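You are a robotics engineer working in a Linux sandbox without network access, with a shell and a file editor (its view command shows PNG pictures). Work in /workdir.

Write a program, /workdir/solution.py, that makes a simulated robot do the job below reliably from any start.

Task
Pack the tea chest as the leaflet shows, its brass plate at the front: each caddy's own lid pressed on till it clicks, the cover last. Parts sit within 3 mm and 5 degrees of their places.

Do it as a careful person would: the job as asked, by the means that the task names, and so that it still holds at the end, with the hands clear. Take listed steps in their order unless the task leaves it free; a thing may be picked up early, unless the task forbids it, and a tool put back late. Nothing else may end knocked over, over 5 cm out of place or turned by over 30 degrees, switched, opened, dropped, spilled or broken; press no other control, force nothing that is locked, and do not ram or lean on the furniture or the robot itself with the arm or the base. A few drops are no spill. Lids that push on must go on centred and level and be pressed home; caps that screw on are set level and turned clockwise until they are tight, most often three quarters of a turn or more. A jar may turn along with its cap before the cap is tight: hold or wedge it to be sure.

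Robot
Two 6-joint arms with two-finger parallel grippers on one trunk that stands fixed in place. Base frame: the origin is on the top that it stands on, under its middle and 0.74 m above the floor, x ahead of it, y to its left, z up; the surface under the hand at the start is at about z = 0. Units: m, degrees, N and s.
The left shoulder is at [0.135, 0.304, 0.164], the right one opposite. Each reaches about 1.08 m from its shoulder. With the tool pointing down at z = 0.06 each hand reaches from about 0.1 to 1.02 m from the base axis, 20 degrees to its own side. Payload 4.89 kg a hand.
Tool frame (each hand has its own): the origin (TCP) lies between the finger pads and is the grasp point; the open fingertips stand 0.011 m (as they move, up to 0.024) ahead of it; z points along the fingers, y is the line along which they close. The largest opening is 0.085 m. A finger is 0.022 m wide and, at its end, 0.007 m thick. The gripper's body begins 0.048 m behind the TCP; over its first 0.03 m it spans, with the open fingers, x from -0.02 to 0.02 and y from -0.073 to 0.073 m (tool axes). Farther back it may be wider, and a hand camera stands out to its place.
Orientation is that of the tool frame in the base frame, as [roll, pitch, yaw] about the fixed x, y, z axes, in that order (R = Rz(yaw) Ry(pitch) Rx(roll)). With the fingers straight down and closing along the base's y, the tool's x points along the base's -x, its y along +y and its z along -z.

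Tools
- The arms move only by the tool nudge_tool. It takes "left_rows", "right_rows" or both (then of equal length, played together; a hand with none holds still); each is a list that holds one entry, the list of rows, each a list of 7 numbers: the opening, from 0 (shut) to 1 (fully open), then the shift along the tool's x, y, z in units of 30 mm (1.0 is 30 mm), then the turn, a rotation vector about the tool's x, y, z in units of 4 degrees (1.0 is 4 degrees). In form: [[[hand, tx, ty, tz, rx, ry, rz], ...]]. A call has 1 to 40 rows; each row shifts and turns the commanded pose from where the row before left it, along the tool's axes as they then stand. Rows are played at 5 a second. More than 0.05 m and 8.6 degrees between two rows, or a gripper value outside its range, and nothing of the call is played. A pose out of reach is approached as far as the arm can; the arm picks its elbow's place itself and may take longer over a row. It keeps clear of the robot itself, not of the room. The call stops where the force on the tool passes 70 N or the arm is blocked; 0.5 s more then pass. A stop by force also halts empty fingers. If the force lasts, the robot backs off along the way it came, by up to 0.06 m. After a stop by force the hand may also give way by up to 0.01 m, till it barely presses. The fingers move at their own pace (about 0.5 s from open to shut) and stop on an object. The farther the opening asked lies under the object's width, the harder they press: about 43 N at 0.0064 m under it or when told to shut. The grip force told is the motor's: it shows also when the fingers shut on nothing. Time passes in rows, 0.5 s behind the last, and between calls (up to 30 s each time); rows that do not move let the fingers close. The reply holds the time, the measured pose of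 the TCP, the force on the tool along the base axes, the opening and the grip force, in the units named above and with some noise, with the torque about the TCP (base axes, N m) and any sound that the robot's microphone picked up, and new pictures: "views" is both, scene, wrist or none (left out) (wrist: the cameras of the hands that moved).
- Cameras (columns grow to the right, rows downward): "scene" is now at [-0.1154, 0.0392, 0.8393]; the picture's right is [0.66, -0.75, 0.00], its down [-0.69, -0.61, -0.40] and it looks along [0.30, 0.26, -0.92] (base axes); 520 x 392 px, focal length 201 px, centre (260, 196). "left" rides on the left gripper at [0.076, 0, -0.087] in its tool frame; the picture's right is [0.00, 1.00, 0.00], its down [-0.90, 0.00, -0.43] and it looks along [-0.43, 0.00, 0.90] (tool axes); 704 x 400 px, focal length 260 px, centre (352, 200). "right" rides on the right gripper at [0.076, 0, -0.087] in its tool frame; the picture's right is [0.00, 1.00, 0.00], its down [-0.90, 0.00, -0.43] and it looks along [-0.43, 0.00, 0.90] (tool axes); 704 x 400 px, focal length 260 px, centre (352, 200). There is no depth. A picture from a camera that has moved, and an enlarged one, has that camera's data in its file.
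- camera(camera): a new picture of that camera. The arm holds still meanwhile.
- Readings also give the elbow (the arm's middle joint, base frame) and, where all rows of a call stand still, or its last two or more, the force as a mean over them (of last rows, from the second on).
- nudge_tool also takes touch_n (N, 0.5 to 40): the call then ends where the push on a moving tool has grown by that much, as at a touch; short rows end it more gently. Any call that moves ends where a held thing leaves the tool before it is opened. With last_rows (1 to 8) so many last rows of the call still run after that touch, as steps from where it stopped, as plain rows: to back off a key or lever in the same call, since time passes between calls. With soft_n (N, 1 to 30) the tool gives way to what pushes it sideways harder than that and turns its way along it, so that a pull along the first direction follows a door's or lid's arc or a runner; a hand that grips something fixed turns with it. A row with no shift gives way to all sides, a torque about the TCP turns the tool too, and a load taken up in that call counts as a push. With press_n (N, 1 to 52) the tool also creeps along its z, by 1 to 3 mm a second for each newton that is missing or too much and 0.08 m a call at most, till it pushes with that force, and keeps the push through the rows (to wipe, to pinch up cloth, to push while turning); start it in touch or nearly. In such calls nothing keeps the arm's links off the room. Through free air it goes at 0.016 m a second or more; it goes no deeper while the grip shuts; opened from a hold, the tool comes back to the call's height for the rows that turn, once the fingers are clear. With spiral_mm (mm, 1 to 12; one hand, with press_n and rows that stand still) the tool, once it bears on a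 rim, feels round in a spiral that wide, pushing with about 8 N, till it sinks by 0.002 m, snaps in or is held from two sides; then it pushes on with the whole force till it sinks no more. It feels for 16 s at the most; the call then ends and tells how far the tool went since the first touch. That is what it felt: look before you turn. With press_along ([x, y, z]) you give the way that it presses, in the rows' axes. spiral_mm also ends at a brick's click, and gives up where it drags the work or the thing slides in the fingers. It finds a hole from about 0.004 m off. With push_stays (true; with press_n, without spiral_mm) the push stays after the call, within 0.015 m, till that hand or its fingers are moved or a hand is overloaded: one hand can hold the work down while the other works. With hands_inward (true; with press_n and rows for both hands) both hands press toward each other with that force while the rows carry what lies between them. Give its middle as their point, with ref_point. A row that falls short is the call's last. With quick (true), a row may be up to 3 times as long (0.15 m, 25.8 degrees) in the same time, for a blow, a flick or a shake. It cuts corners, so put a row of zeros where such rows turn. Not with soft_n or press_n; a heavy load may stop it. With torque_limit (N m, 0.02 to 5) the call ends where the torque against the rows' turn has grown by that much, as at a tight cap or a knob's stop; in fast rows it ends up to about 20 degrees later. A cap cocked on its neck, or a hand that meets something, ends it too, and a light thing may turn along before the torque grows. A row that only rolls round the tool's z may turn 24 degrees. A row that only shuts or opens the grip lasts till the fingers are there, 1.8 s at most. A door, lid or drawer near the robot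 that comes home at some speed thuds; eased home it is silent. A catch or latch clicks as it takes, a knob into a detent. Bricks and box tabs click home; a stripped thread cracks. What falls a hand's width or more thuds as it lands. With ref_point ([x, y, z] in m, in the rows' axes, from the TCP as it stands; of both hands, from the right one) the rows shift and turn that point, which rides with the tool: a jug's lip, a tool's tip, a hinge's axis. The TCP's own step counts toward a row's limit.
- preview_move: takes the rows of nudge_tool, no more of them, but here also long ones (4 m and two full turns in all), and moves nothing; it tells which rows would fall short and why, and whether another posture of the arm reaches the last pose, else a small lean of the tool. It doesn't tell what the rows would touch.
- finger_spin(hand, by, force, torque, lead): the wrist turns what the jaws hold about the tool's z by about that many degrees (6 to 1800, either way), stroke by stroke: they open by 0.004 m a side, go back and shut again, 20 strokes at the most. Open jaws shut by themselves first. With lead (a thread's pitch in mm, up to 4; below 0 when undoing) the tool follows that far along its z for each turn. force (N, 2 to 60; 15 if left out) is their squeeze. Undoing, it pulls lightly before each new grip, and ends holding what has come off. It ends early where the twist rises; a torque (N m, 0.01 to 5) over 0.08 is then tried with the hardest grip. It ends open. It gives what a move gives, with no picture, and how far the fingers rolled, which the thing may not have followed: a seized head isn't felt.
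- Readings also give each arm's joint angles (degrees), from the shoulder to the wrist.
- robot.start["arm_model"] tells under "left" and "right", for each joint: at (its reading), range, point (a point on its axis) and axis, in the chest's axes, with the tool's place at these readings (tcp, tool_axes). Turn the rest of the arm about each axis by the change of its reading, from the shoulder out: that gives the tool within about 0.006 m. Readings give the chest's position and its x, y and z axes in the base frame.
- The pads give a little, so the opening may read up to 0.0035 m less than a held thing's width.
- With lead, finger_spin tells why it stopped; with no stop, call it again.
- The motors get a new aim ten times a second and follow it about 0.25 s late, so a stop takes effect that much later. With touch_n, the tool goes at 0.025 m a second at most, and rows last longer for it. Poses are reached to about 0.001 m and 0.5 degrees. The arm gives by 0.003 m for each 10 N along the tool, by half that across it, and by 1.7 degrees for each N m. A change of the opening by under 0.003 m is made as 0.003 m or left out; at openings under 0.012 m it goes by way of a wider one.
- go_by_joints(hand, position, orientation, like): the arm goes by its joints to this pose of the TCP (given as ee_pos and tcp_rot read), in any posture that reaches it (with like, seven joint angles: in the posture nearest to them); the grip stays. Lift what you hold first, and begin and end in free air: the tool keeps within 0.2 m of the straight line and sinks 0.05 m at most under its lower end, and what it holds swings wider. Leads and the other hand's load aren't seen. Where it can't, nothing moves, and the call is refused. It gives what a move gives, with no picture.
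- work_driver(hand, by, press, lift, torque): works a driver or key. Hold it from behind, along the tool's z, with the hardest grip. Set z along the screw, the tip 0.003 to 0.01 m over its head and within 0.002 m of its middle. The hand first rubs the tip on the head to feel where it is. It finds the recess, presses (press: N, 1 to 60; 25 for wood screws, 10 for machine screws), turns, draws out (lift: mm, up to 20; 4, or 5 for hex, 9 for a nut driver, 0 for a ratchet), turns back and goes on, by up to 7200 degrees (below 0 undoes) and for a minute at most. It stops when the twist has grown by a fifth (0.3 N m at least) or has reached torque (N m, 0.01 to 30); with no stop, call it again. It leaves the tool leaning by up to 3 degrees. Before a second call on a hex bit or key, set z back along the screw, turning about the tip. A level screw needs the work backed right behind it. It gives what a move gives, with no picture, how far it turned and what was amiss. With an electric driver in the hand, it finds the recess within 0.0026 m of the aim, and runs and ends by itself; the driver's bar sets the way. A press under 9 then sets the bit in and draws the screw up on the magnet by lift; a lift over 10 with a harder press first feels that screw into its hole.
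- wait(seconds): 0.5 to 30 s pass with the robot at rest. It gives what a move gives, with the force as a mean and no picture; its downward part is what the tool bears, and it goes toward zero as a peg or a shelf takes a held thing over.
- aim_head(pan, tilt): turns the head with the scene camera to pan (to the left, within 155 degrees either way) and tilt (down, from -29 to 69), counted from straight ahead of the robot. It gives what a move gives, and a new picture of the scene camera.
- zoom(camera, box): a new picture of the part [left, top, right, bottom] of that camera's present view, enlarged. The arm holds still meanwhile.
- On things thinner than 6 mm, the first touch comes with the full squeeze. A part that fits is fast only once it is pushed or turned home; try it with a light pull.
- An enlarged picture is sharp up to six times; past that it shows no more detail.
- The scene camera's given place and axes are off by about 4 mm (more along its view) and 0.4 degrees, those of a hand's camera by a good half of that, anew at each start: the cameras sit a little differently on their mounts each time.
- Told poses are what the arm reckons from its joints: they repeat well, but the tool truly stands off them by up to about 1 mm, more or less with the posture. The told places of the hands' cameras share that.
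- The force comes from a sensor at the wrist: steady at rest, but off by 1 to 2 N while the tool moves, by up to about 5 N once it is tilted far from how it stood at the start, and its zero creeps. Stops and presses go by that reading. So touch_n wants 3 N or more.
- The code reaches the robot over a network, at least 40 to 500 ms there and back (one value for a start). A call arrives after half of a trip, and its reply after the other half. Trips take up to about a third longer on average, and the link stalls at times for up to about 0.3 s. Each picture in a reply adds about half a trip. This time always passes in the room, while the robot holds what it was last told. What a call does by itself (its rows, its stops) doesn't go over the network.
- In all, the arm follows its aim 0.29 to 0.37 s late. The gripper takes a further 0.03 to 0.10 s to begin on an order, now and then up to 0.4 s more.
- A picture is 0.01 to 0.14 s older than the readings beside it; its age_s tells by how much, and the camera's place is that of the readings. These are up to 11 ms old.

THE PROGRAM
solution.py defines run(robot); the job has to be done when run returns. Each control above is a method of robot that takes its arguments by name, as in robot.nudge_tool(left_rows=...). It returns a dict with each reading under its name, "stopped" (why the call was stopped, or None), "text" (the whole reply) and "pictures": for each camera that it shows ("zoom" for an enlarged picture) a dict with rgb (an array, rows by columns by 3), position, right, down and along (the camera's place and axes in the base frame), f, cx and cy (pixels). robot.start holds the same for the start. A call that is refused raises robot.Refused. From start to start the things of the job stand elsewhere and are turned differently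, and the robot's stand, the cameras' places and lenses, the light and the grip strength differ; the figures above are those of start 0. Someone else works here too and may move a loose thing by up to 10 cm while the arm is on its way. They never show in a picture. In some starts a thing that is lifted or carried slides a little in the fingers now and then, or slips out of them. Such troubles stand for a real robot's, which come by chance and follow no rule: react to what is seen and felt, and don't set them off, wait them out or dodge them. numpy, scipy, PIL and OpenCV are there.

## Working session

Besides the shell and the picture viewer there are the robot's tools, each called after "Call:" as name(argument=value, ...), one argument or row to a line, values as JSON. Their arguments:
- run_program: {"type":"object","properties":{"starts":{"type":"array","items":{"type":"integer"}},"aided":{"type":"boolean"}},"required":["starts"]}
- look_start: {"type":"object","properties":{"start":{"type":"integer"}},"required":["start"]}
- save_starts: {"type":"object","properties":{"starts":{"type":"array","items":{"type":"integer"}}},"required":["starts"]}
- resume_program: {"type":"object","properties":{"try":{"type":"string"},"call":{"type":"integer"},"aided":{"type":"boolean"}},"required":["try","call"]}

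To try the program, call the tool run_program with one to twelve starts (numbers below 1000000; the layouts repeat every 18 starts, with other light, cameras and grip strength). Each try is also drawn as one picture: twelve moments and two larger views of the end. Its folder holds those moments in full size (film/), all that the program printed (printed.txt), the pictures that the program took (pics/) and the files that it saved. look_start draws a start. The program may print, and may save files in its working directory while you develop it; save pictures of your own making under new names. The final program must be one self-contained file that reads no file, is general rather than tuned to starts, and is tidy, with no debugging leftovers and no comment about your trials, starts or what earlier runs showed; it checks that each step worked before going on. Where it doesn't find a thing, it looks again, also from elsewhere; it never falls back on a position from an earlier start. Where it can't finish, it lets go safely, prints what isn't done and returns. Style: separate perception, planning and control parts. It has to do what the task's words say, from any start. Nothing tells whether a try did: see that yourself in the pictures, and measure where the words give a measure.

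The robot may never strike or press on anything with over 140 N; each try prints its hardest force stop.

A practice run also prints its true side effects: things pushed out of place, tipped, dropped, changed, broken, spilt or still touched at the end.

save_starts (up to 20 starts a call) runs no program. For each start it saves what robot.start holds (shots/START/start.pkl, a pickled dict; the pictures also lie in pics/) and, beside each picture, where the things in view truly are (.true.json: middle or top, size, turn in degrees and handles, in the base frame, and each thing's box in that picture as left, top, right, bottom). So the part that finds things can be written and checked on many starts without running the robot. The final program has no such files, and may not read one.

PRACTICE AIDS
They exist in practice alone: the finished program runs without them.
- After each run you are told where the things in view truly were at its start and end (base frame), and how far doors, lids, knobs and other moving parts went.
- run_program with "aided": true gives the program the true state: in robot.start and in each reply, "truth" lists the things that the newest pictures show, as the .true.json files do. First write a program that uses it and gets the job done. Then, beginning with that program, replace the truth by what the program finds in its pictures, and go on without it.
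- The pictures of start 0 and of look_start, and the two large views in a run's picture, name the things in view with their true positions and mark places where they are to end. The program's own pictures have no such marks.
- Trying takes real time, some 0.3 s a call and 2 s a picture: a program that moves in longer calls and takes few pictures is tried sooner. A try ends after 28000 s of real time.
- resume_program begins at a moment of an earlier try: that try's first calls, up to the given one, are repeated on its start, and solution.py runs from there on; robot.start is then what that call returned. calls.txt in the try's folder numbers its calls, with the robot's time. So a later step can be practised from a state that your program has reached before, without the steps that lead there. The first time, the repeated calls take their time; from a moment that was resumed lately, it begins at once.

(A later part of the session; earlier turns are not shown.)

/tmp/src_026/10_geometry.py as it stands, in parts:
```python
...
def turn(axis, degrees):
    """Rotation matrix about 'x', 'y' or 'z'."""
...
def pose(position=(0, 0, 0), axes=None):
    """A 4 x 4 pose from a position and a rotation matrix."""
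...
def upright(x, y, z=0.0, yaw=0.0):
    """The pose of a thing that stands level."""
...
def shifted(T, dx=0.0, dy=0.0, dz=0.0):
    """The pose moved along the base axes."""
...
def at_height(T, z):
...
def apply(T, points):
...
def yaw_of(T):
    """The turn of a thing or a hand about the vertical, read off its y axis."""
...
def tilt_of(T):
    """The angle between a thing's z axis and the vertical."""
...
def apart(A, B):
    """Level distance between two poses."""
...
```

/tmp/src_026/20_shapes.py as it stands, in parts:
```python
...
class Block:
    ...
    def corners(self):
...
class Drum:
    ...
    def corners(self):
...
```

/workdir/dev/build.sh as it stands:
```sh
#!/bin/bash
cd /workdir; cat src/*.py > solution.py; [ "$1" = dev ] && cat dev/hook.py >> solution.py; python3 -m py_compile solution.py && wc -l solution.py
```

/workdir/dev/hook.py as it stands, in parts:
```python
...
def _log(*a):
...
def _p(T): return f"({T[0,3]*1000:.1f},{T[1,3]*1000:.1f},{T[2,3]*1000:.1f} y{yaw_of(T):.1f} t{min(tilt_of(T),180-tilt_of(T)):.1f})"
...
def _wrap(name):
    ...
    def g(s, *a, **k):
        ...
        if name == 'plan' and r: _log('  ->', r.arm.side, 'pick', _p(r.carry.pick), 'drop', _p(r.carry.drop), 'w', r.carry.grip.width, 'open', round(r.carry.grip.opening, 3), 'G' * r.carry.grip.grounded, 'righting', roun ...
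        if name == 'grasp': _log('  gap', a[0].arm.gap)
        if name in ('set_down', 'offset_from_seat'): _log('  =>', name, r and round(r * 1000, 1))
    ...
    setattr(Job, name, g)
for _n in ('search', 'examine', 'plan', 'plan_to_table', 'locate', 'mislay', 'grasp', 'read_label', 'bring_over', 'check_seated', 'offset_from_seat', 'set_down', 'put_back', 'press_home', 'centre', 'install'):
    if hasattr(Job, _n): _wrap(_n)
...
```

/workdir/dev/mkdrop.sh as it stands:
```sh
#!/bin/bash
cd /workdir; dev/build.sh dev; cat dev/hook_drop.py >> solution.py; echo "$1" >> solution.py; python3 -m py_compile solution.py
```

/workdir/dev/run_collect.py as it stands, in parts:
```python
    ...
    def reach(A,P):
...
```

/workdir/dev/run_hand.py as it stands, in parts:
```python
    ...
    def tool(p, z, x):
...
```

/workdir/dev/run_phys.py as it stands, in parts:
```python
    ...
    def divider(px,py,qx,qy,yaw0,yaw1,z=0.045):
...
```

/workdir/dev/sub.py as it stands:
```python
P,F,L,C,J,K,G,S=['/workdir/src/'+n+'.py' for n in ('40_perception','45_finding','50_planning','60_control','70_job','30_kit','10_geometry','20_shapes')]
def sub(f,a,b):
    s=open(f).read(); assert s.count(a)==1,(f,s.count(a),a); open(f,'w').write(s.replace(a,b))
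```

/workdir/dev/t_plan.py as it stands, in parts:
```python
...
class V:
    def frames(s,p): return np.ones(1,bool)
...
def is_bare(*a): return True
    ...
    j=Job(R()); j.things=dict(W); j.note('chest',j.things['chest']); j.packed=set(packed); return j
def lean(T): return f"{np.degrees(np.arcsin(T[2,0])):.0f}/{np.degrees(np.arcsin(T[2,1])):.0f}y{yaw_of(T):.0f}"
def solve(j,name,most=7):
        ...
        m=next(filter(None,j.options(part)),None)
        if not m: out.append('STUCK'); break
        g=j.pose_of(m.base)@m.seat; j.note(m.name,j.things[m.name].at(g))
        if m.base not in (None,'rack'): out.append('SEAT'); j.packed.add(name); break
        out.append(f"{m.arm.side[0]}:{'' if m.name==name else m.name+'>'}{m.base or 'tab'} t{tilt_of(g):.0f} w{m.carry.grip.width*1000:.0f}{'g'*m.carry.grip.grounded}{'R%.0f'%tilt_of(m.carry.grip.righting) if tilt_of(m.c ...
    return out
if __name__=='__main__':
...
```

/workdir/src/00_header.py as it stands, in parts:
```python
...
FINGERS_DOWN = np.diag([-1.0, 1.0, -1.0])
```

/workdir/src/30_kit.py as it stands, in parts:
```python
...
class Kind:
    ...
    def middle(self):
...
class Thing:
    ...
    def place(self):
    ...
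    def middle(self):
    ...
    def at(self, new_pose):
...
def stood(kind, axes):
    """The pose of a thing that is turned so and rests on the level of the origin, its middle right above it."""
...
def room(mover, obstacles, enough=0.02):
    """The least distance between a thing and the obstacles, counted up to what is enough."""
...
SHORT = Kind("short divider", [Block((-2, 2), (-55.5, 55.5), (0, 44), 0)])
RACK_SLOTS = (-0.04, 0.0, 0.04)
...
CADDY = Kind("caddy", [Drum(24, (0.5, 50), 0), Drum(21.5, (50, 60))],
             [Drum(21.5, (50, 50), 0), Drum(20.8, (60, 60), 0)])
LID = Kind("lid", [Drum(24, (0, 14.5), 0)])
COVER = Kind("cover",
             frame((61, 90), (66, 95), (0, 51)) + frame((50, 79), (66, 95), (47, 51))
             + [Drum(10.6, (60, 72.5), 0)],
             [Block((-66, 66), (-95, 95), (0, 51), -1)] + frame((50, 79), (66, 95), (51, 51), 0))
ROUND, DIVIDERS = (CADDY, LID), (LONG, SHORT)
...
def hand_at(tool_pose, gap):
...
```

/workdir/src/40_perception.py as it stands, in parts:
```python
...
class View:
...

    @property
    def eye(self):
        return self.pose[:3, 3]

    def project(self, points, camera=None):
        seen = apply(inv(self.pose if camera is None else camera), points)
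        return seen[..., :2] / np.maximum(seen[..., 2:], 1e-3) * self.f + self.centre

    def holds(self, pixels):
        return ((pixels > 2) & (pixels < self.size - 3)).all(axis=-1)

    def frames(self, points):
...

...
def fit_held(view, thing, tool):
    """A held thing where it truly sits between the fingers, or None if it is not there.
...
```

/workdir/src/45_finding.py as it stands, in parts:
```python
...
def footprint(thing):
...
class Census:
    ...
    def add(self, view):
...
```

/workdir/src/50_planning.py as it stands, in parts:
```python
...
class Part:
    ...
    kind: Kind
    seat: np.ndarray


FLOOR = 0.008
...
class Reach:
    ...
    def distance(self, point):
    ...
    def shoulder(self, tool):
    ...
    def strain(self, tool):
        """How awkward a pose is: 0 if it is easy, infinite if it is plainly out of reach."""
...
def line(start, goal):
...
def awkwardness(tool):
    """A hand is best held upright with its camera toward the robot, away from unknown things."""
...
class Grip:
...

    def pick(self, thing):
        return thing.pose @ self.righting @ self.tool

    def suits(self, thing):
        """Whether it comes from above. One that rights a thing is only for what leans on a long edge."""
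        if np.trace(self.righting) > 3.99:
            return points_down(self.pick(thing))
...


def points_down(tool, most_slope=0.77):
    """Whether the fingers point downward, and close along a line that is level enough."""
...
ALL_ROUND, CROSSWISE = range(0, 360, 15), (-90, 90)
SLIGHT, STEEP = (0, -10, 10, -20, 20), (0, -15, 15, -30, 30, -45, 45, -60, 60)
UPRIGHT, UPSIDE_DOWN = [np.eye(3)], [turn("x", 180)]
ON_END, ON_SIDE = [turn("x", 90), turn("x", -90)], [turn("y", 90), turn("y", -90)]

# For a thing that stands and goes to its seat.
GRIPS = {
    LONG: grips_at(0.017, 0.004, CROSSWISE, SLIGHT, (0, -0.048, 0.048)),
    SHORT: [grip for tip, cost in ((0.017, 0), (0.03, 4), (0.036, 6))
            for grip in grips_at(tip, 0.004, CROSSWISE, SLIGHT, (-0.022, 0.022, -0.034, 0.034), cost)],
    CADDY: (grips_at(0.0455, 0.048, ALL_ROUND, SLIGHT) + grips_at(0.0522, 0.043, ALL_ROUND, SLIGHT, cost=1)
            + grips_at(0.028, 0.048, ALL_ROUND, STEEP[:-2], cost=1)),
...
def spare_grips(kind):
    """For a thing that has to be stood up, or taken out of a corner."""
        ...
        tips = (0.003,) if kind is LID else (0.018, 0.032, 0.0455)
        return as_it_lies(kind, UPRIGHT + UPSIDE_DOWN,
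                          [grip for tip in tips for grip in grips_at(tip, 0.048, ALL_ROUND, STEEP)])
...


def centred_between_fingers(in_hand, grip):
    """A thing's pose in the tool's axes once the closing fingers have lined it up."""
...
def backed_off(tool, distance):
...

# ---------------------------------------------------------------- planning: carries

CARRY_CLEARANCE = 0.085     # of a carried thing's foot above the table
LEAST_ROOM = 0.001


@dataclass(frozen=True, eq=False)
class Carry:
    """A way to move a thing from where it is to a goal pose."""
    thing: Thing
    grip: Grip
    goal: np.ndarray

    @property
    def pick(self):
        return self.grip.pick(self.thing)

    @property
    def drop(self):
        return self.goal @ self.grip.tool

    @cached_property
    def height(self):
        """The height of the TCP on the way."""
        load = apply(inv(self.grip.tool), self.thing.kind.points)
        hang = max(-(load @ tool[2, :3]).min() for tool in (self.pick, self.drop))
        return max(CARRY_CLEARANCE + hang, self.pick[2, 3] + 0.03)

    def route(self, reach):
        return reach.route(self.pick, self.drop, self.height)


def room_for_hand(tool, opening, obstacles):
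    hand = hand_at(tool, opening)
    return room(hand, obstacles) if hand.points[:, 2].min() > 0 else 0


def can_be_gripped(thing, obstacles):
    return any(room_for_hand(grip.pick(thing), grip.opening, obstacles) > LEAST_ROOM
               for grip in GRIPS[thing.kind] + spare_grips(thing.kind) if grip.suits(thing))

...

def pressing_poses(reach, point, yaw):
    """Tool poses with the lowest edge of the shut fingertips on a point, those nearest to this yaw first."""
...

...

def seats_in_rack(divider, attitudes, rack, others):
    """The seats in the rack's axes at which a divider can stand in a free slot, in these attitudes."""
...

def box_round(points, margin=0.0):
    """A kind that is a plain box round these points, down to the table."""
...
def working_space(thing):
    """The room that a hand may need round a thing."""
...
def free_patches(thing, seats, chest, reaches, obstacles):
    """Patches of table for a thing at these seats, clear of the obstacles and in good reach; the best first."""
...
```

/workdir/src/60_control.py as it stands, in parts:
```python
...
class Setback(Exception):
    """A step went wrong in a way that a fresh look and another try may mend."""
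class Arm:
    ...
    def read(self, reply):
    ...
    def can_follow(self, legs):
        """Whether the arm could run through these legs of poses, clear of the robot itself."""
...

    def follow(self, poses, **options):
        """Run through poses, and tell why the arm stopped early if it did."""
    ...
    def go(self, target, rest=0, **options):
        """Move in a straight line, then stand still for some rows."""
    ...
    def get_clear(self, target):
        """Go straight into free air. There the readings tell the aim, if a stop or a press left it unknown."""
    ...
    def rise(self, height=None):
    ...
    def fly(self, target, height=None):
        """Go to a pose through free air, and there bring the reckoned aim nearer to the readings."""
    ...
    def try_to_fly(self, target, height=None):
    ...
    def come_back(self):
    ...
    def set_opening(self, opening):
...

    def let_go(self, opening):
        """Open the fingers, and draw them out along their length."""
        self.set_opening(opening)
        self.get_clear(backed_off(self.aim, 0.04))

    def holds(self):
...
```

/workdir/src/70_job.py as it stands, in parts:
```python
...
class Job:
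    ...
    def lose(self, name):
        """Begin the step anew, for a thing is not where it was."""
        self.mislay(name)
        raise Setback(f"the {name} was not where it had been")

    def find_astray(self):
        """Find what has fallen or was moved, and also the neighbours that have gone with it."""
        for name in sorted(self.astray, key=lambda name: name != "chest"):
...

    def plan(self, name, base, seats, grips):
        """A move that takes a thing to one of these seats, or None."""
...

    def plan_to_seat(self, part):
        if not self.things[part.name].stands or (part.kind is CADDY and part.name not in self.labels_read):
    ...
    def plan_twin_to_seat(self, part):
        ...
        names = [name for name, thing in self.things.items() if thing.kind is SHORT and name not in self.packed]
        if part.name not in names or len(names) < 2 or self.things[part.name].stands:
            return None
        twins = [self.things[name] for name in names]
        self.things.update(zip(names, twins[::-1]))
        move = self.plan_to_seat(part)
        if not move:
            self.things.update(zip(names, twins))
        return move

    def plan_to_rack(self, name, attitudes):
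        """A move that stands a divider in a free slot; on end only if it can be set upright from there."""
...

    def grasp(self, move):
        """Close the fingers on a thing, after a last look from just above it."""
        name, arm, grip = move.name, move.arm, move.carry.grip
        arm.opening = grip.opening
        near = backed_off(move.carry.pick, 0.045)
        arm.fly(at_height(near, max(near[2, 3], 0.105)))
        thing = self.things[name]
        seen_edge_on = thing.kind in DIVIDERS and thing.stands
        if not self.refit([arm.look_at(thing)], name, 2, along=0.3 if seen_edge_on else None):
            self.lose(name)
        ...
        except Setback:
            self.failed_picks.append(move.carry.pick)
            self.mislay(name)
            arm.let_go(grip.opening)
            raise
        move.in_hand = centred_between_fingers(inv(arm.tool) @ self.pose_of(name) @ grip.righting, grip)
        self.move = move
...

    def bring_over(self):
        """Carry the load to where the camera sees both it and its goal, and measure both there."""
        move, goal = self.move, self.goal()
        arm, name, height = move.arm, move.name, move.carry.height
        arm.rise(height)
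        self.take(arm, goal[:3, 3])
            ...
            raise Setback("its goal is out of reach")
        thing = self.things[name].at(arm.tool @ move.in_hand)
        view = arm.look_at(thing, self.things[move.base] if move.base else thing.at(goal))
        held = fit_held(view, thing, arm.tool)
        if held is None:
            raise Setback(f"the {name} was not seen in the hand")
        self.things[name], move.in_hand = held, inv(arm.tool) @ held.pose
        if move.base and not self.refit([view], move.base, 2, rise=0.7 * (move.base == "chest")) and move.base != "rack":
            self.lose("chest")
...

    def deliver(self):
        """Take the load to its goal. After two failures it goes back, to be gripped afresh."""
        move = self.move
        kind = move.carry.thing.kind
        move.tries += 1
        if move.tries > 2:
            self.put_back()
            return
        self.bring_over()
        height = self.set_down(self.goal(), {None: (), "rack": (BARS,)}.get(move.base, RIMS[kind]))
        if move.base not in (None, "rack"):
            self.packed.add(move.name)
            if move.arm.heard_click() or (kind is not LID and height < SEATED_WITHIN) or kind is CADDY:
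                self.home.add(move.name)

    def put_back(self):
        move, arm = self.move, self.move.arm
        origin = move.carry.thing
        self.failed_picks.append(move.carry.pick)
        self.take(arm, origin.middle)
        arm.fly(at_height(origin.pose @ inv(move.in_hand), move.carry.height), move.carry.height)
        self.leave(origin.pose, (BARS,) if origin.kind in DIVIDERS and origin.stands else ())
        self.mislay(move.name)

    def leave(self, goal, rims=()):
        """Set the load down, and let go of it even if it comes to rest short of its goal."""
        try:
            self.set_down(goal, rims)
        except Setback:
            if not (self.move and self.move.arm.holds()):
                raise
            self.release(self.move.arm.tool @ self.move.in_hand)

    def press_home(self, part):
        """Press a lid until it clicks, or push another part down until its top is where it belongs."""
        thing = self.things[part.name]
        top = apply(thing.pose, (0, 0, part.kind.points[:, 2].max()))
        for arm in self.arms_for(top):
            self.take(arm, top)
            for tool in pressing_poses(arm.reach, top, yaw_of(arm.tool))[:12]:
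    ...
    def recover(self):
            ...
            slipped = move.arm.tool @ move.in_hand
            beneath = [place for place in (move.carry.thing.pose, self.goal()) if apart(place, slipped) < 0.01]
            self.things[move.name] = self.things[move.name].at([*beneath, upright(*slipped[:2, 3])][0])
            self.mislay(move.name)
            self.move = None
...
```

```bash
cd /workdir; cat > dev/e1.py <<'EOF'
from sub import *
s=open(L).read()
a=s.index('# ---------------------------------------------------------------- planning: carries'); b=s.index('def pressing_poses')
s=s[:a]+'''# ---------------------------------------------------------------- planning: carries

CARRY_CLEARANCE = 0.085     # of a carried thing's foot above the table
LEAST_ROOM = 0.001
APPROACH = 0.045            # the fingers come to a thing, and leave it, along their length by so much


@dataclass(frozen=True, eq=False)
class Carry:
    """A way to move a thing from where it is to a goal pose."""
    thing: Thing
    grip: Grip
    goal: np.ndarray

    @property
    def pick(self):
        return self.grip.pick(self.thing)

    @property
    def drop(self):
        return self.goal @ self.grip.tool

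    @cached_property
    def height(self):
        """The height of the TCP on the way."""
        load = apply(inv(self.grip.tool), self.thing.kind.points)
        hang = max(-(load @ tool[2, :3]).min() for tool in (self.pick, self.drop))
        return max(CARRY_CLEARANCE + hang, self.pick[2, 3] + 0.03)

    def route(self, reach):
        return reach.route(self.pick, self.drop, self.height)


def room_for_hand(tool, opening, obstacles):
    hand = hand_at(tool, opening)
    return room(hand, obstacles) if hand.points[:, 2].min() > 0 else 0


def can_be_gripped(thing, obstacles):
    return any(room_for_hand(grip.pick(thing), grip.opening, obstacles) > LEAST_ROOM
               for grip in GRIPS[thing.kind] + spare_grips(thing.kind) if grip.suits(thing))


def cheapest_first(costs):
    return sorted((option for option in costs if np.isfinite(costs[option])), key=costs.get)


class Chooser:
    """Weighs the ways in which one arm can move a thing without touching the obstacles.

    Picks like the shunned ones, which have failed before, come last.
    """

    def __init__(self, reach, obstacles, shunned):
        self.reach, self.obstacles, self.shunned = reach, obstacles, shunned
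        self.costs = {}

    def cost(self, tool, opening):
        key = (np.round(tool, 4) + 0.0).tobytes(), opening
        if key not in self.costs:
            self.costs[key] = max(map(self.reach.strain, (tool, backed_off(tool, APPROACH)))) + awkwardness(tool)
            if np.isfinite(self.costs[key]):
                spare = room_for_hand(tool, opening, [*self.obstacles, self.reach.shoulder(tool)])
                self.costs[key] += max(0.008 - spare, 0) / 0.002 if spare > LEAST_ROOM else np.inf
        return self.costs[key]

    def pick_cost(self, thing, grip):
        if not grip.suits(thing):
            return np.inf
        pick = grip.pick(thing)
        failures = sum(norm(pick - before) < 0.3 and apart(pick, before) < 0.01 for before in self.shunned)
        return grip.cost + self.cost(pick, grip.opening) + 4 * abs(pick[2, 1]) + 10 * failures

    def drop_cost(self, grip, goal):
        drop = goal @ grip.tool
        return self.cost(drop, grip.release_opening) if points_down(drop, most_slope=0.05) else np.inf

    def load_is_clear(self, carry):
        return room(hand_at(carry.pick, carry.grip.opening), [carry.thing]) > 0 and all(
            room(carry.thing.at(tool @ inv(carry.grip.tool)), [self.reach.shoulder(tool)]) > 0.008
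            for leg in carry.route(self.reach) for tool in leg[::-2])

    def carries(self, thing, goals, grips):
        """The ways to take a thing to one of the goals, the best first."""
        picks = {grip: self.pick_cost(thing, grip) for grip in grips}
        return filter(self.load_is_clear, cheapest_first(
            {Carry(thing, grip, goal): picks[grip] + self.drop_cost(grip, goal)
             for grip in cheapest_first(picks) for goal in goals}))

    def endings(self, goals, grips):
        """The grips by which a thing can be set down, each with its best goal; the best first."""
        best = {grip: min(goals, key=lambda goal: self.drop_cost(grip, goal)) for grip in grips}
        costs = {grip: grip.cost + self.drop_cost(grip, goal) for grip, goal in best.items()}
        return {grip: best[grip] for grip in cheapest_first(costs)}


MEETING_POINT = np.array([0.32, 0.0, 0.21])


def meeting_pose(giver, taker, kind, giving, taking):
    """A pose in free air at which a thing can pass from one grip to another, or None. The hands lean apart."""
    ways = giving.tool[:3, 2], taking.tool[:3, 2]
    if not -0.8 < ways[0] @ ways[1] < 0.51 or any(
            room(hand_at(backed_off(mover.tool, back), mover.opening), [hand_at(holder.tool, holder.width)]) < 0.006
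            for mover, holder in ((taking, giving), (giving, taking)) for back in (0, 0.02)):
        return None
    leaning, _ = Rotation.align_vectors([(0, 0, -1), (0, -giver.sign, 0)], [ways[0] + ways[1], ways[0] - ways[1]])
    poses = {yaw: upright(*MEETING_POINT, yaw) @ pose(axes=leaning.as_matrix()) @ pose(-kind.middle) for yaw in (0, -30, 30)}
    strains = {yaw: giver.strain(there @ giving.tool) + taker.strain(there @ taking.tool) for yaw, there in poses.items()}
    return next((poses[yaw] for yaw in cheapest_first(strains)), None)


def relays(first, second, thing, goals, grips):
    """The chains of carries, by two arms in turn, that take a thing to one of the goals; the best first."""
    plain = sorted((grip for grip in grips if grip.is_plain), key=lambda grip: grip.cost)

    def chains(giver, taker, thing, giving, handovers):
        for taking in endings if handovers == 1 else plain:
            meeting = meeting_pose(giver.reach, taker.reach, thing.kind, giving, taking)
            if meeting is not None and giver.load_is_clear(carry := Carry(thing, giving, meeting)):
                rests = (chains(taker, giver, thing.at(meeting), taking, handovers - 1) if handovers > 1
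                         else filter(None, [[Carry(thing.at(meeting), taking, endings[taking])]]))
                yield from ([carry, *rest] for rest in islice(rests, 1))

    picks = cheapest_first({grip: first.pick_cost(thing, grip) for grip in grips})
    picks = [grip for grip in picks if room(hand_at(grip.pick(thing), grip.opening), [thing]) > 0][:12]
    for handovers, last in ((1, second), (2, first)) if picks else ():
        endings = last.endings(goals, plain)
        for giving in picks if endings else ():
            yield from islice(chains(first, second, thing, giving, handovers), 3)


'''+s[b:]
a=s.index('def seats_in_rack'); b=s.index('def box_round')
s=s[:a]+'''def seats_in_rack(divider, rack, others):
    """The seats in the rack's axes at which a divider can stand in a free slot, other than the one it is in."""
    def is_free(there):
        return room(there, others) > 0.004 and not (divider.stands and apart(there.pose, divider.pose) < 0.02)

    seats = [upright(x, 0, 0.004, yaw) for x in RACK_SLOTS for yaw in (0, 180)]
    return [seat for seat in seats if is_free(divider.at(rack.pose @ seat))]


def seats_on_table(thing):
    """The poses round the origin in which a thing may be stood on the table."""
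    yaws = (0, 180) if thing.kind is COVER else (0, -30, 30) if thing.kind is CADDY and thing.stands else ALL_ROUND
    return [upright(0, 0, 0, yaw) for yaw in yaws]


'''+s[b:]
open(L,'w').write(s)
sub(L,'''filter(None, [[Carry(thing.at(meeting), taking, endings[taking])]]))''','''[[Carry(thing.at(meeting), taking, endings[taking])]])''')
sub(L,'''    def pick(self, thing):
        return thing.pose @ self.righting @ self.tool
''','''    @property
    def rights(self):
        return np.trace(self.righting) < 3.99

    @property
    def is_plain(self):
        return not (self.grounded or self.rights)

    def pick(self, thing):
        return thing.pose @ self.righting @ self.tool
''')
sub(L,"        if np.trace(self.righting) > 3.99:","        if not self.rights:")
sub(L,'''UPRIGHT, UPSIDE_DOWN = [np.eye(3)], [turn("x", 180)]
ON_END, ON_SIDE = [turn("x", 90), turn("x", -90)], [turn("y", 90), turn("y", -90)]
''','''EITHER_WAY_UP, ON_SIDE = [np.eye(3), turn("x", 180)], [turn("y", 90), turn("y", -90)]
''')
s=open(L).read().replace('UPRIGHT + UPSIDE_DOWN','EITHER_WAY_UP'); open(L,'w').write(s)

sub(C,'''    def follow(self, poses, **options):''','''    def can_make(self, carry):
        """Whether the arm could come to a carry's pick, make the carry, and draw back after it."""
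        near, clear = backed_off(carry.pick, APPROACH), backed_off(carry.drop, APPROACH)
        return self.can_follow([*self.route(near), line(near, carry.pick), *carry.route(self.reach), line(carry.drop, clear)])

    def follow(self, poses, **options):''')
sub(C,'''    def let_go(self, opening):
        """Open the fingers, and draw them out along their length."""
        self.set_opening(opening)
        self.get_clear(backed_off(self.aim, 0.04))
''','''    def let_go(self, opening, distance=APPROACH):
        """Open the fingers, and draw them out along their length."""
        self.set_opening(opening)
        self.get_clear(backed_off(self.aim, distance))
''')

sub(J,'''    seat: np.ndarray
    in_hand''','''    seat: np.ndarray
    onward: "Move" = None           # the other arm's move, if that one takes the thing over in the air
    in_hand''')
s=open(J).read()
a=s.index('    def plan(self'); b=s.index('    def plan_to_seat')
s=s[:a]+'''    def chooser(self, arm, name, points):
        return Chooser(arm.reach, self.obstacles(arm, name, points), self.failed_picks)

    def plan(self, name, base, seats, grips):
        """A move that takes a thing to one of these seats, or None."""
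        thing, base_pose = self.things[name], self.pose_of(base)
        goals = [base_pose @ seat for seat in seats]
        points = [thing.middle, *(goal[:3, 3] for goal in goals[:1])]
        for arm in self.arms_for(*points):
            for carry in islice(self.chooser(arm, name, points).carries(thing, goals, grips), 40):
                self.calibrate(arm)
                self.take(arm, *points)
                if arm.can_make(carry):
                    return Move(name, arm, carry, base, inv(base_pose) @ carry.goal)
        return None

    def plan_relay(self, name, base, seats):
        """A move that takes a thing to one of these seats by way of both hands, or None."""
        thing, base_pose = self.things[name], self.pose_of(base)
        goals = [base_pose @ seat for seat in seats]
        for giver in self.arms_for(thing.middle) if goals else ():
            arms = giver, self.other(giver), giver
            choosers = [self.chooser(arm, name, [thing.middle, goals[0][:3, 3]]) for arm in arms[:2]]
            for chain in relays(*choosers, thing, goals, spare_grips(thing.kind)):
                for arm in arms[1:]:
                    self.calibrate(arm)
                self.take(giver, thing.middle)
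                if all(arm.can_make(carry) for arm, carry in zip(arms, chain)):
                    move = Move(name, arms[len(chain) - 1], chain[-1], base, inv(base_pose) @ chain[-1].goal)
                    for arm, carry in reversed(list(zip(arms, chain[:-1]))):
                        move = Move(name, arm, carry, None, carry.goal, onward=move)
                    return move
        return None

    def plan_stop(self, name, base, seats):
        """A move that stands a thing at one of these seats by whatever grips, or None."""
        thing = self.things[name]
        return (thing.stands and self.plan(name, base, seats, GRIPS[thing.kind])
                or self.plan(name, base, seats, spare_grips(thing.kind))
                or thing.kind is not COVER and self.plan_relay(name, base, seats) or None)

'''+s[b:]
a=s.index('    def plan_to_rack'); b=s.index('    def grasp(')
s=s[:a]+'''    def bare_patches(self, name, seats, reaches, keep_off=()):
        """Patches of table with room for a thing at these seats, that are seen to be bare; the best first."""
        views, given = [], []
        obstacles = [*self.others(name), *keep_off]
        for patch in islice(free_patches(self.things[name], seats, self.things["chest"], reaches, obstacles), 600):
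            if any(apart(patch.pose, before) < 0.05 for before in given):
                continue
            if not any(view.frames(footprint(patch)).all() for view in views):
                views += self.survey(patch.place[:2] + (0.05, 0), 0)
            if any(is_bare(view, patch, self.others()) for view in views):
                given.append(patch.pose)
                yield patch.pose

    def plan_to_table(self, name, keep_off=()):
        """A move that stands a thing on bare table, where it is easier to get at; or None."""
        seats = seats_on_table(self.things[name])
        nearest = [min((arm.reach for arm in self.arms), key=lambda reach: abs(reach.distance(point) - 0.55))
                   for point in (self.things[name].place, self.things["chest"].place)]
        moves = (self.plan_stop(name, None, [patch @ seat for seat in seats])
                 for patch in islice(self.bare_patches(name, seats, nearest, keep_off), 4))
        return next(filter(None, moves), None)

    def options(self, part):
        """Moves for a part, the better first: to its seat, to where it stands free, or of what is in its way."""
        name, thing = part.name, self.things[part.name]
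        yield self.plan_to_seat(part)
        yield self.plan_twin_to_seat(part)
        if thing.kind in DIVIDERS:
            yield self.plan_stop(name, "rack", seats_in_rack(thing, self.things["rack"], self.others(name, "rack")))
        elif can_be_gripped(thing, self.others(name)):
            yield self.plan_to_table(name)
        space = working_space(thing)
        crowding = {key: room(other, [space]) for key, other in self.things.items()
                    if other.kind in (*ROUND, COVER) and key not in (name, *self.packed)}
        for neighbour in sorted(crowding, key=crowding.get):
            if crowding[neighbour] < 0.01:
                yield self.plan_to_table(neighbour, keep_off=[space])

'''+s[b:]
open(J,'w').write(s)
sub(J,'''        if part.name not in names or len(names) < 2 or self.things[part.name].stands:
            return None
''','''        thing = self.things[part.name]
        if part.name not in names or len(names) < 2 or thing.stands or room(thing, [working_space(self.things["chest"])]) < 0:
            return None
''')
sub(J,'''        arm.opening = grip.opening
        near = backed_off(move.carry.pick, 0.045)
        arm.fly(at_height(near, max(near[2, 3], 0.105)))
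        thing = self.things[name]
''','''        arm.opening = grip.opening
        self.failed_picks.append(move.carry.pick)       # until it has worked
        near = backed_off(move.carry.pick, APPROACH)
        arm.fly(at_height(near, max(near[2, 3], 0.105)))
        thing = self.things[name]
''')
sub(J,'''        near = backed_off(move.carry.pick, 0.045)
        try:''','''        near = backed_off(move.carry.pick, APPROACH)
        try:''')
sub(J,'''            self.failed_picks.append(move.carry.pick)
            self.mislay(name)
            arm.let_go(grip.opening)
            raise
''','''            self.mislay(name)
            arm.let_go(grip.opening)
            raise
        self.failed_picks.pop()
''')
sub(J,'''        thing = self.things[name].at(arm.tool @ move.in_hand)
        view = arm.look_at(thing, self.things[move.base] if move.base else thing.at(goal))
        held = fit_held(view, thing, arm.tool)
        if held is None:
            raise Setback(f"the {name} was not seen in the hand")
        self.things[name], move.in_hand = held, inv(arm.tool) @ held.pose
        if move.base''','''        view = self.measure_load(self.things[move.base] if move.base else self.things[move.name].at(goal))
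        if move.base''')
sub(J,"        arm, name, height = move.arm, move.name, move.carry.height\n","        arm, height = move.arm, move.carry.height\n")
sub(J,'''    def bring_over(self):''','''    def measure_load(self, *also_shown):
        """See how the load sits in the hand, and give the picture."""
        move, arm = self.move, self.move.arm
        thing = self.things[move.name].at(arm.tool @ move.in_hand)
        view = arm.look_at(thing, *also_shown)
        held = fit_held(view, thing, arm.tool)
        if held is None:
            raise Setback(f"the {move.name} was not seen in the hand")
        self.things[move.name], move.in_hand = held, inv(arm.tool) @ held.pose
        return view

    def hand_over(self):
        """Pass the load to the other hand, in free air."""
        move, onward = self.move, self.move.onward
        giver, taker, grip = move.arm, onward.arm, onward.carry.grip
        giver.rise(move.carry.height)
        self.take(giver, MEETING_POINT)
        giver.fly(move.carry.drop, move.carry.height)
        self.measure_load()
        pick = grip.pick(self.things[move.name])
        taker.come_back()
        taker.opening = grip.opening
        taker.fly(backed_off(pick, 2 * APPROACH))
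        try:
            taker.go(backed_off(pick, APPROACH))
            taker.close_on(pick, grip)
        except Setback:
            taker.let_go(grip.opening, 2 * APPROACH)
            raise
        onward.in_hand = centred_between_fingers(inv(taker.tool) @ self.pose_of(move.name), grip)
        self.move = onward
        giver.let_go(move.carry.grip.release_opening, 2 * APPROACH)
        self.take(taker, MEETING_POINT)

    def bring_over(self):''')
s=open(J).read()
a=s.index('    def deliver(self'); b=s.index('    def leave(')
s=s[:a]+'''    def deliver(self):
        """Take the load to its goal. After two failures it is put down, to be gripped afresh."""
        move = self.move
        kind = move.carry.thing.kind
        move.tries += 1
        if move.tries > 2:
            self.put_down()
        elif move.onward:
            self.hand_over()
        else:
            self.bring_over()
            height = self.set_down(self.goal(), {None: (), "rack": (BARS,)}.get(move.base, RIMS[kind]))
            if move.base not in (None, "rack"):
                self.packed.add(move.name)
                if move.arm.heard_click() or (kind is not LID and height < SEATED_WITHIN) or kind is CADDY:
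                    self.home.add(move.name)

    def put_down(self):
        """Put the load back where it stood or, if it did not stand anywhere, on bare table."""
        move, arm = self.move, self.move.arm
        origin = move.carry.thing
        self.failed_picks.append(move.carry.pick)
        goal, rims = origin.pose, (BARS,) if origin.kind in DIVIDERS else ()
        if not origin.stands:
            seat = stood(origin.kind, FINGERS_DOWN @ move.in_hand[:3, :3])
            patch = next(self.bare_patches(move.name, [seat], [arm.reach]), None)
            goal, rims = at_height(goal, min(goal[2, 3], 0.05)) if patch is None else patch @ seat, ()
        self.take(arm, goal[:3, 3])
        arm.fly(at_height(goal @ inv(move.in_hand), move.carry.height), move.carry.height)
        self.leave(goal, rims)
        self.mislay(move.name)

'''+s[b:]
s=s.replace('self.put_back()','self.put_down()')
open(J,'w').write(s)
sub(J,'''            beneath = [place for place in (move.carry.thing.pose, self.goal()) if apart(place, slipped) < 0.01]
''','''            beneath = [place for place in (move.carry.thing.pose, self.goal())
                       if apart(place, slipped) < 0.01 and place[2, 3] < 0.1]
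''')
EOF
cd dev; python3 e1.py; cd ..; dev/build.sh; grep -n "'plan' and r" dev/hook.py; grep -n "out.append(f" dev/t_plan.py; tail -1 dev/t_plan.py
```

```text
2409 solution.py
62:        if name == 'plan' and r: _log('  ->', r.arm.side, 'pick', _p(r.carry.pick), 'drop', _p(r.carry.drop), 'w', r.carry.grip.width, 'open', round(r.carry.grip.opening, 3), 'G' * r.carry.grip.grounded, 'righting', round(tilt_of(r.carry.grip.righting)), 'goal tilt', round(tilt_of(r.carry.goal)), r.base)
26:        out.append(f"{m.arm.side[0]}:{'' if m.name==name else m.name+'>'}{m.base or 'tab'} t{tilt_of(g):.0f} w{m.carry.grip.width*1000:.0f}{'g'*m.carry.grip.grounded}{'R%.0f'%tilt_of(m.carry.grip.righting) if tilt_of(m.carry.grip.righting)>1 else ''} {lean(m.carry.pick)}>{lean(m.carry.drop)}")
        t0=time.time(); print(n,name[:8],f"t{tilt_of(p):.0f} z{W[name].middle[2]*1000:.0f}",' | '.join(solve(j:=mk(W,packed),name)+(solve(j,'second short divider') if name[0]=='f' and 'second short divider' in W and not j.things['second short divider'].stands else [])),f"{time.time()-t0:.0f}s",flush=True)
```

```bash
cd /workdir; dev/build.sh; grep -n "def plan_relay\|def hand_over\|def put_down\|def relays" src/*.py
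python3 - <<'EOF'
s=open('/workdir/dev/t_plan.py').read()
a=s.index("        g=j.pose_of(m.base)@m.seat"); b=s.index("    return out")
s=s[:a]+'''        txt=''
        while True:
            txt+=f"{m.arm.side[0]}:w{m.carry.grip.width*1000:.0f}{'g'*m.carry.grip.grounded}{'R%.0f'%tilt_of(m.carry.grip.righting) if m.carry.grip.rights else ''} {lean(m.carry.pick)}>{lean(m.carry.drop)} "
            if not m.onward: break
            m=m.onward
        g=j.pose_of(m.base)@m.seat; j.note(m.name,j.things[m.name].at(g))
        if m.base not in (None,'rack'): out.append('SEAT'); j.packed.add(name); break
        out.append(f"{'' if m.name==name else m.name+'>'}{m.base or 'tab'} "+txt)
'''+s[b:]
s=s.replace('''def lean(T): return f"{np.degrees(np.arcsin(T[2,0])):.0f}/{np.degrees(np.arcsin(T[2,1])):.0f}y{yaw_of(T):.0f}"''','''def lean(T): return f"{np.degrees(np.arcsin(np.clip(T[2,0],-1,1))):.0f}/{np.degrees(np.arcsin(np.clip(T[2,1],-1,1))):.0f}y{yaw_of(T):.0f}"''')
open('/workdir/dev/t_plan.py','w').write(s)
s=open('/workdir/dev/hook.py').read()
a=s.index("        if name == 'plan' and r:"); b=s.index("        if name == 'grasp'")
s=s[:a]+'''        m = r if name in ('plan', 'plan_relay') else None
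        while m:
            _log('  ->', m.arm.side, 'pick', _p(m.carry.pick), 'drop', _p(m.carry.drop), 'w', m.carry.grip.width, 'open', round(m.carry.grip.opening, 3), 'G' * m.carry.grip.grounded, 'righting', round(tilt_of(m.carry.grip.righting)), m.base)
            m = m.onward
'''+s[b:]
s=s.replace("'put_back',","'put_down', 'plan_relay', 'hand_over',")
open('/workdir/dev/hook.py','w').write(s)
EOF
cd dev; timeout 550 python3 t_plan.py 'range(60)' 2>&1 | cut -c1-200
```

```text
2409 solution.py
src/50_planning.py:381:def relays(first, second, thing, goals, grips):
src/70_job.py:294:    def plan_relay(self, name, base, seats):
src/70_job.py:430:    def hand_over(self):
src/70_job.py:500:    def put_down(self):
0 long div t109 z38 rack l:w44g 13/-19y48>-16/33y-148 r:w4 16/33y-32>-30/0y90  | SEAT 1s
1 first sh t0 z26 SEAT | rack l:w4 -0/0y90>0/0y90  | SEAT 1s
2 second s t39 z20 rack l:w4R40 -1/-1y90>0/0y90  | SEAT 1s
3 long div t95 z22 rack l:w44 12/-5y-85>-21/38y-141 r:w4 -0/45y0>-30/0y90  | SEAT 1s
4 first sh t31 z34 rack l:w4 -9/30y57>0/0y90  | SEAT 1s
5 second s t96 z4 rack l:w44g 1/-6y-72>0/45y-150 r:w4 -0/45y30>-30/0y90 l:w4 30/0y90>60/0y90  | SEAT 1s
6 long div t90 z44 rack l:w44 0/0y33>0/-45y0 r:w4 -0/45y0>0/0y90  | SEAT 2s
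7 first sh t75 z24 cover>tab l:w22 0/0y8>0/0y-0  | STUCK 5s
8 second s t89 z1 rack l:w44g 0/1y36>-0/45y-180 r:w4 0/-45y-180>0/0y90  | SEAT 1s
9 long div t15 z46 rack l:w4 15/-0y89>0/0y90  | SEAT 1s
10 first sh t90 z2 rack l:w44g 0/-0y-26>-0/45y-150 r:w4 0/-45y-150>0/0y90  | SEAT 1s
11 second s t90 z20 rack l:w44g 0/0y-83>0/-45y0 r:w4 -0/45y0>0/0y90  | SEAT 2s
12 first sh t0 z26 SEAT 1s
13 second s t90 z2 cover>tab l:w22 0/0y0>0/0y-0  | rack l:w44g 15/0y22>0/-45y0 r:w4 -11/43y21>0/0y90  | SEAT 3s
14 long div t0 z26 SEAT 0s
15 first sh t93 z34 rack l:w44 6/3y-12>10/-47y49 r:w4 21/-41y-110>30/0y-90 l:w4 30/-0y90>45/0y90  | SEAT 1s
16 second s t80 z34 rack l:w44g 8/-10y14>0/-45y0 r:w4 -21/38y39>-30/0y90 l:w4 30/0y90>60/0y90  | SEAT 1s
17 long div t13 z25 rack l:w4 0/-13y90>0/0y90  | SEAT 1s
18 first sh t55 z18 SEAT | rack l:w4R40 2/15y-87>0/0y90  | SEAT 1s
19 second s t145 z27 rack l:w4R25 1/10y50>67/-0y90 r:w4 67/0y-90>-45/0y90  | SEAT 2s
20 second s t0 z26 SEAT 0s
21 long div t41 z18 rack l:w4R40 -0/-1y-12>0/0y-90  | SEAT 1s
22 first sh t90 z31 rack l:w44g -2/-0y79>0/45y-150 r:w4 21/38y-9>0/0y90  | SEAT 2s
23 second s t82 z32 rack l:w44g -1/8y-85>-0/45y-150 r:w4 21/-38y-111>0/0y90  | SEAT 2s
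24 second s t94 z21 rack l:w44g 0/-4y-89>0/45y-150 r:w4 -0/45y30>0/0y90  | SEAT 2s
25 second s t32 z22 rack l:w4R25 3/-6y-75>0/0y-90  | SEAT 2s
26 green ca t0 z30 SEAT 1s
27 red cadd t90 z24 tab l:w48 -29/9y-5>60/0y60  | SEAT 2s
28 yellow c t0 z30 SEAT 1s
29 green li t180 z7 tab l:w48 0/0y0>28/53y124 r:w48 68/-0y-90>-45/0y-0  | SEAT 2s
30 green ca t0 z31 SEAT 1s
31 red cadd t0 z30 SEAT 1s
32 yellow c t142 z56 tab l:w48 7/-3y-4>64/-15y84 r:w48 52/-30y-103>-15/0y90  | SEAT 6s
33 white ca t90 z24 tab l:w48 -30/-0y40>60/0y-0  | SEAT 2s
34 green ca t90 z24 tab l:w48 60/-0y-26>-30/0y-0  | SEAT 2s
35 red cadd t0 z31 SEAT 1s
36 green ca t0 z30 SEAT 1s
37 red cadd t0 z83 SEAT 1s
38 yellow c t90 z24 tab r:w48 30/1y22>60/0y-120 l:w48 13/57y122>0/0y-0  | SEAT 3s
39 blue cad t90 z24 tab l:w48 60/-0y-96>-30/0y-0  | SEAT 2s
40 green li t180 z7 tab r:w48 0/0y-60>28/-53y-124 l:w48 68/-0y90>-45/0y-0  | SEAT 2s
```

```bash
cd /workdir; cat > dev/e2.py <<'EOF'
from sub import *
s=open(L).read()
a=s.index('def relays('); b=s.index('def pressing_poses')
s=s[:a]+'''def relays(first, second, thing, goals, grips):
    """The chains of carries, by two arms in turn, that take a thing to one of the goals; the best first."""
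    def chain(grips_in_turn, goal):
        choosers, carries, held = (first, second, first), [], thing
        for giver, taker, giving, taking in zip(choosers, choosers[1:], grips_in_turn, grips_in_turn[1:]):
            meeting = meeting_pose(giver.reach, taker.reach, thing.kind, giving, taking)
            if meeting is None:
                return None
            carries.append(Carry(held, giving, meeting))
            held = thing.at(meeting)
        return [*carries, Carry(held, grips_in_turn[-1], goal)] if first.load_is_clear(carries[0]) else None

    plain = sorted((grip for grip in grips if grip.is_plain and grip.opening > grip.width + 0.01), key=lambda grip: grip.cost)
    picks = cheapest_first({grip: first.pick_cost(thing, grip) for grip in grips})
    picks = [grip for grip in picks if room(hand_at(grip.pick(thing), grip.opening), [thing]) > 0][:12]
    for last, middles in ((second, [[]]), (first, [[grip] for grip in plain])) if picks else ():
        endings = last.endings(goals, plain)
        for giving in picks:
            chains = (next(filter(None, (chain([giving, *middle, taking], goal) for middle in middles)), None)
                      for taking, goal in endings.items())
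            yield from islice(filter(None, chains), 3)


'''+s[b:]
s=s.replace('ways[0] @ ways[1] < 0.51','ways[0] @ ways[1] < 0.72')
open(L,'w').write(s)
EOF
cd dev; python3 e2.py; timeout 550 python3 t_plan.py '[0,3,5,15,16,19,29,32,38]' 2>&1 | cut -c1-200
cat > t7.py <<'EOF'
exec(open('t_plan.py').read().split("if __name__")[0])
RES={**pickle.load(open('keep/r1.pkl','rb')),**pickle.load(open('keep/r2.pkl','rb'))}
name,p,W,packed=RES[7]; print(W['rack'][1][:3,3]); r=inv(W['rack'][1]); print(r@p); print(apply(r@p,SHORT.solids[0].corners())*1000)
for k,(a,b) in W.items():
    if 'div' in k or k in('chest','cover'): print(k,(r@b)[:3,3]*1000)
EOF
python3 t7.py
```

```text
0 long div t109 z38 rack l:w44g 13/-19y48>-16/33y-148 r:w4 16/33y-32>-30/0y90  | SEAT 1s
3 long div t95 z22 rack l:w44 12/-5y-85>-21/38y-141 r:w4 -0/45y0>-30/0y90  | SEAT 1s
5 second s t96 z4 rack l:w44g 1/-6y-72>-30/-30y-55 r:w4 0/45y0>-67/-0y90 l:w4 68/0y90>0/0y90  | SEAT 1s
15 first sh t93 z34 rack l:w44 6/3y-12>-26/-17y-91 r:w4 8/-31y169>-30/-0y90 l:w4 30/-0y90>0/0y90  | SEAT 1s
16 second s t80 z34 rack l:w44g 8/-10y14>33/38y123 r:w4 18/50y-36>-67/-0y90 l:w4 68/0y90>0/0y90  | SEAT 1s
19 second s t145 z27 rack l:w4R25 1/10y50>67/-0y90 r:w4 67/0y-90>-45/0y90  | SEAT 3s
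29 green li t180 z7 tab l:w48 0/0y0>28/53y124 r:w48 68/-0y-90>-45/0y-0  | SEAT 1s
32 yellow c t142 z56 tab l:w48 7/-3y-4>64/-15y84 r:w48 52/-30y-103>-15/0y90  | SEAT 6s
38 yellow c t90 z24 tab r:w48 30/1y22>60/0y-120 l:w48 13/57y122>0/0y-0  | SEAT 3s
[0.25 0.22 0.  ]
[[ 0.26  0.   -0.97  0.  ]
 [ 0.    1.    0.    0.  ]
 [ 0.97 -0.    0.26  0.02]
 [ 0.    0.    0.    1.  ]]
[[  2.37 -53.34  16.26]
 [-40.13 -53.32  27.63]
 [  2.38  57.66  16.07]
 [-40.13  57.68  27.43]
 [  3.41 -53.34  20.13]
 [-39.1  -53.31  31.49]
 [  3.41  57.66  19.93]
 [-39.09  57.68  31.3 ]]
chest [  41.99 -238.      0.  ]
cover [148.91  22.35   0.  ]
second short divider [-44.72  -0.3    4.  ]
long divider [  45.84 -172.89   43.99]
```

```bash
cd /workdir; cat > dev/e3.py <<'EOF'
from sub import *
s=open(L).read()
a=s.index('    plain = sorted((grip for grip in grips'); b=s.index('def pressing_poses')
s=s[:a]+'''    def chains(giving, taking, goal, with_middle):
        middles = sorted(plain, key=lambda grip: grip.cost + 3 * (abs(grip.way @ giving.way) + abs(grip.way @ taking.way)))
        sequences = [[giving, grip, taking] for grip in middles] if with_middle else [[giving, taking]]
        return islice(filter(None, (chain(sequence, goal) for sequence in sequences)), 1)

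    plain = [grip for grip in grips if grip.is_plain]
    picks = cheapest_first({grip: first.pick_cost(thing, grip) for grip in grips})
    picks = [grip for grip in picks if room(hand_at(grip.pick(thing), grip.opening), [thing]) > 0][:12]
    for last in (second, first) if picks else ():
        endings = last.endings(goals, plain)
        for giving in picks:
            yield from islice((found for ending in endings.items() for found in chains(giving, *ending, last is first)), 3)


'''+s[b:]
s=s.replace('''        middles = sorted(plain, key=lambda grip: grip.cost + 3 * (abs(grip.way @ giving.way) + abs(grip.way @ taking.way)))
        sequences = [[giving, grip, taking] for grip in middles] if with_middle else [[giving, taking]]
''','''        def askew(middle):
            return middle.cost + 3 * (abs(middle.way @ giving.way) + abs(middle.way @ taking.way))

        sequences = [[giving, grip, taking] for grip in sorted(plain, key=askew)] if with_middle else [[giving, taking]]
''')
open(L,'w').write(s)
sub(L,'''        return not (self.grounded or self.rights)
''','''        return not (self.grounded or self.rights) and self.opening > self.width + 0.01

    @property
    def way(self):
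        """The direction from which the fingers come."""
        return self.tool[:3, 2]
''')
sub(L,'''    ways = giving.tool[:3, 2], taking.tool[:3, 2]
    if not -0.8 < ways[0] @ ways[1] < 0.72 or any(''','''    if not -0.8 < giving.way @ taking.way < 0.72 or any(''')
sub(L,"[ways[0] + ways[1], ways[0] - ways[1]])","[giving.way + taking.way, giving.way - taking.way])")
sub(L,'''

MEETING_POINT =''','''
    def drags(self, divider):
        """Ways to drag a divider under the shut fingertips to where it can be gripped: the first and last tool pose."""
        spots = divider.middle + np.outer((0, -0.03, 0.03), divider.pose[:3, 1]) + (0, 0, 0.002)
        tools = [tool for spot in spots for tool in pressing_poses(self.reach, spot, 0)[:8]]
        shifts = [distance * turn("z", angle)[:, 0] for distance in (0.015, 0.03, 0.05) for angle in ALL_ROUND[::2]]
        gains = {index: -room(divider.at(shifted(divider.pose, *shift)), self.obstacles, 0.03)
                 for index, shift in enumerate(shifts)
                 if all(room(divider.at(shifted(divider.pose, *shift * share, )), self.obstacles) > -0.0015
                        for share in np.linspace(0.2, 1, 9))}
        for shift in (shifts[index] for index in cheapest_first(gains)):
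            if can_be_gripped(divider.at(shifted(divider.pose, *shift)), self.obstacles):
                ways = ((tool, shifted(tool, *shift)) for tool in tools)
                yield from islice((way for way in ways if np.isfinite(self.cost(way[0], 0) + self.cost(way[1], 0))), 2)


MEETING_POINT =''')
s=open(L).read().replace('*shift * share, )','*shift * share)'); open(L,'w').write(s)
s=open(C).read()
s+='''

def drag(arm, start, end):
    """Come down on a thing with the shut fingertips, and slide it along."""
    arm.set_opening(0)
    arm.follow(line(arm.aim, shifted(start, dz=-0.004)), touch_n=3)
    down = (arm.aim[:3, :3].T @ (0, 0, -1)).tolist()
    steps = np.outer(np.r_[0, 0, np.linspace(0, 1, 7)], end[:3, 3] - start[:3, 3])
    arm.follow([shifted(arm.aim, *step) for step in steps], press_n=6, press_along=down)
'''
open(C,'w').write(s)
sub(J,'''        if not move:
            self.mislay(part.name)
            raise Setback("no arm can carry it")
        self.grasp(move)
''','''        if move:
            self.grasp(move)
            return
        self.mislay(part.name)
        if not (part.kind in DIVIDERS and self.drag_free(part.name)):
            raise Setback("no arm can carry it")

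    def drag_free(self, name):
        """Drag a divider out of a corner, and tell whether an arm could."""
        divider = self.things[name]
        for arm in self.arms_for(divider.middle):
            for start, end in islice(self.chooser(arm, name, [divider.middle]).drags(divider), 12):
                self.take(arm, divider.middle)
                if arm.try_to_fly(at_height(start, 0.12)):
                    drag(arm, start, end)
                    arm.rise()
                    return True
        return False
''')
sub(J,'''                or self.plan(name, base, seats, spare_grips(thing.kind))
''','''                or self.plan(name, base, seats, [grip for grip in spare_grips(thing.kind) if grip.way[2] < -0.8])
''')
EOF
cd dev; python3 e3.py; sed -i "s/        if not m: out.append('STUCK'); break/        if not m: out.append('STUCK drags %d'%sum(len(list(j.chooser(a,name,[j.things[name].middle]).drags(j.things[name]))) for a in j.arms_for(j.things[name].middle))); break/" t_plan.py;  timeout 550 python3 t_plan.py '[0,3,5,7,15,16,19,27,29,32,33,34,38,39]' 2>&1 | cut -c1-200; cd ..; dev/mkdrop.sh '_P = {LONG: .7, SHORT: .9}; _MOST = 3; _ONLY = DIVIDERS'
```

```text
0 long div t109 z38 rack l:w44g 13/-19y48>-16/33y-148 r:w4 16/33y-32>-30/0y90  | SEAT 0s
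3 long div t95 z22 rack l:w44 12/-5y-85>-21/38y-141 r:w4 -0/45y0>-30/0y90  | SEAT 1s
5 second s t96 z4 rack l:w44g 1/-6y-72>-38/-21y-68 r:w4 -0/45y0>-60/0y90 l:w4 60/0y90>0/0y90  | SEAT 1s
7 first sh t75 z24 cover>tab l:w22 0/0y8>0/0y-0  | STUCK drags 40 5s
15 first sh t93 z34 rack l:w44 6/3y-12>45/0y90 r:w44 -45/0y90>-0/-45y150 l:w4 -38/-21y-98>0/0y90  | SEAT 1s
16 second s t80 z34 rack l:w44g 8/-10y14>45/0y90 r:w44 45/-0y-90>0/45y-0 l:w4 38/21y112>0/0y90  | SEAT 1s
19 second s t145 z27 rack l:w4R25 1/10y50>67/-0y90 r:w4 67/0y-90>-45/0y90  | SEAT 1s
27 red cadd t90 z24 tab l:w48 30/-6y-5>60/-0y90 r:w48 -38/-38y117>0/0y-0  | SEAT 3s
29 green li t180 z7 tab l:w48 0/0y0>28/53y124 r:w48 68/-0y-90>-45/0y-0  | SEAT 1s
32 yellow c t142 z56 tab l:w48 7/-3y-4>64/-15y84 r:w48 52/-30y-103>-15/0y90  | SEAT 4s
33 white ca t90 z24 tab l:w48 60/0y-140>-30/0y-0  | SEAT 1s
34 green ca t90 z24 tab l:w48 60/-0y-26>-30/0y-0  | SEAT 1s
38 yellow c t90 z24 tab r:w48 30/1y22>60/0y-120 l:w48 13/57y122>0/0y-0  | SEAT 2s
39 blue cad t90 z24 tab l:w48 60/-0y-96>-30/0y-0  | SEAT 2s
2543 solution.py
```

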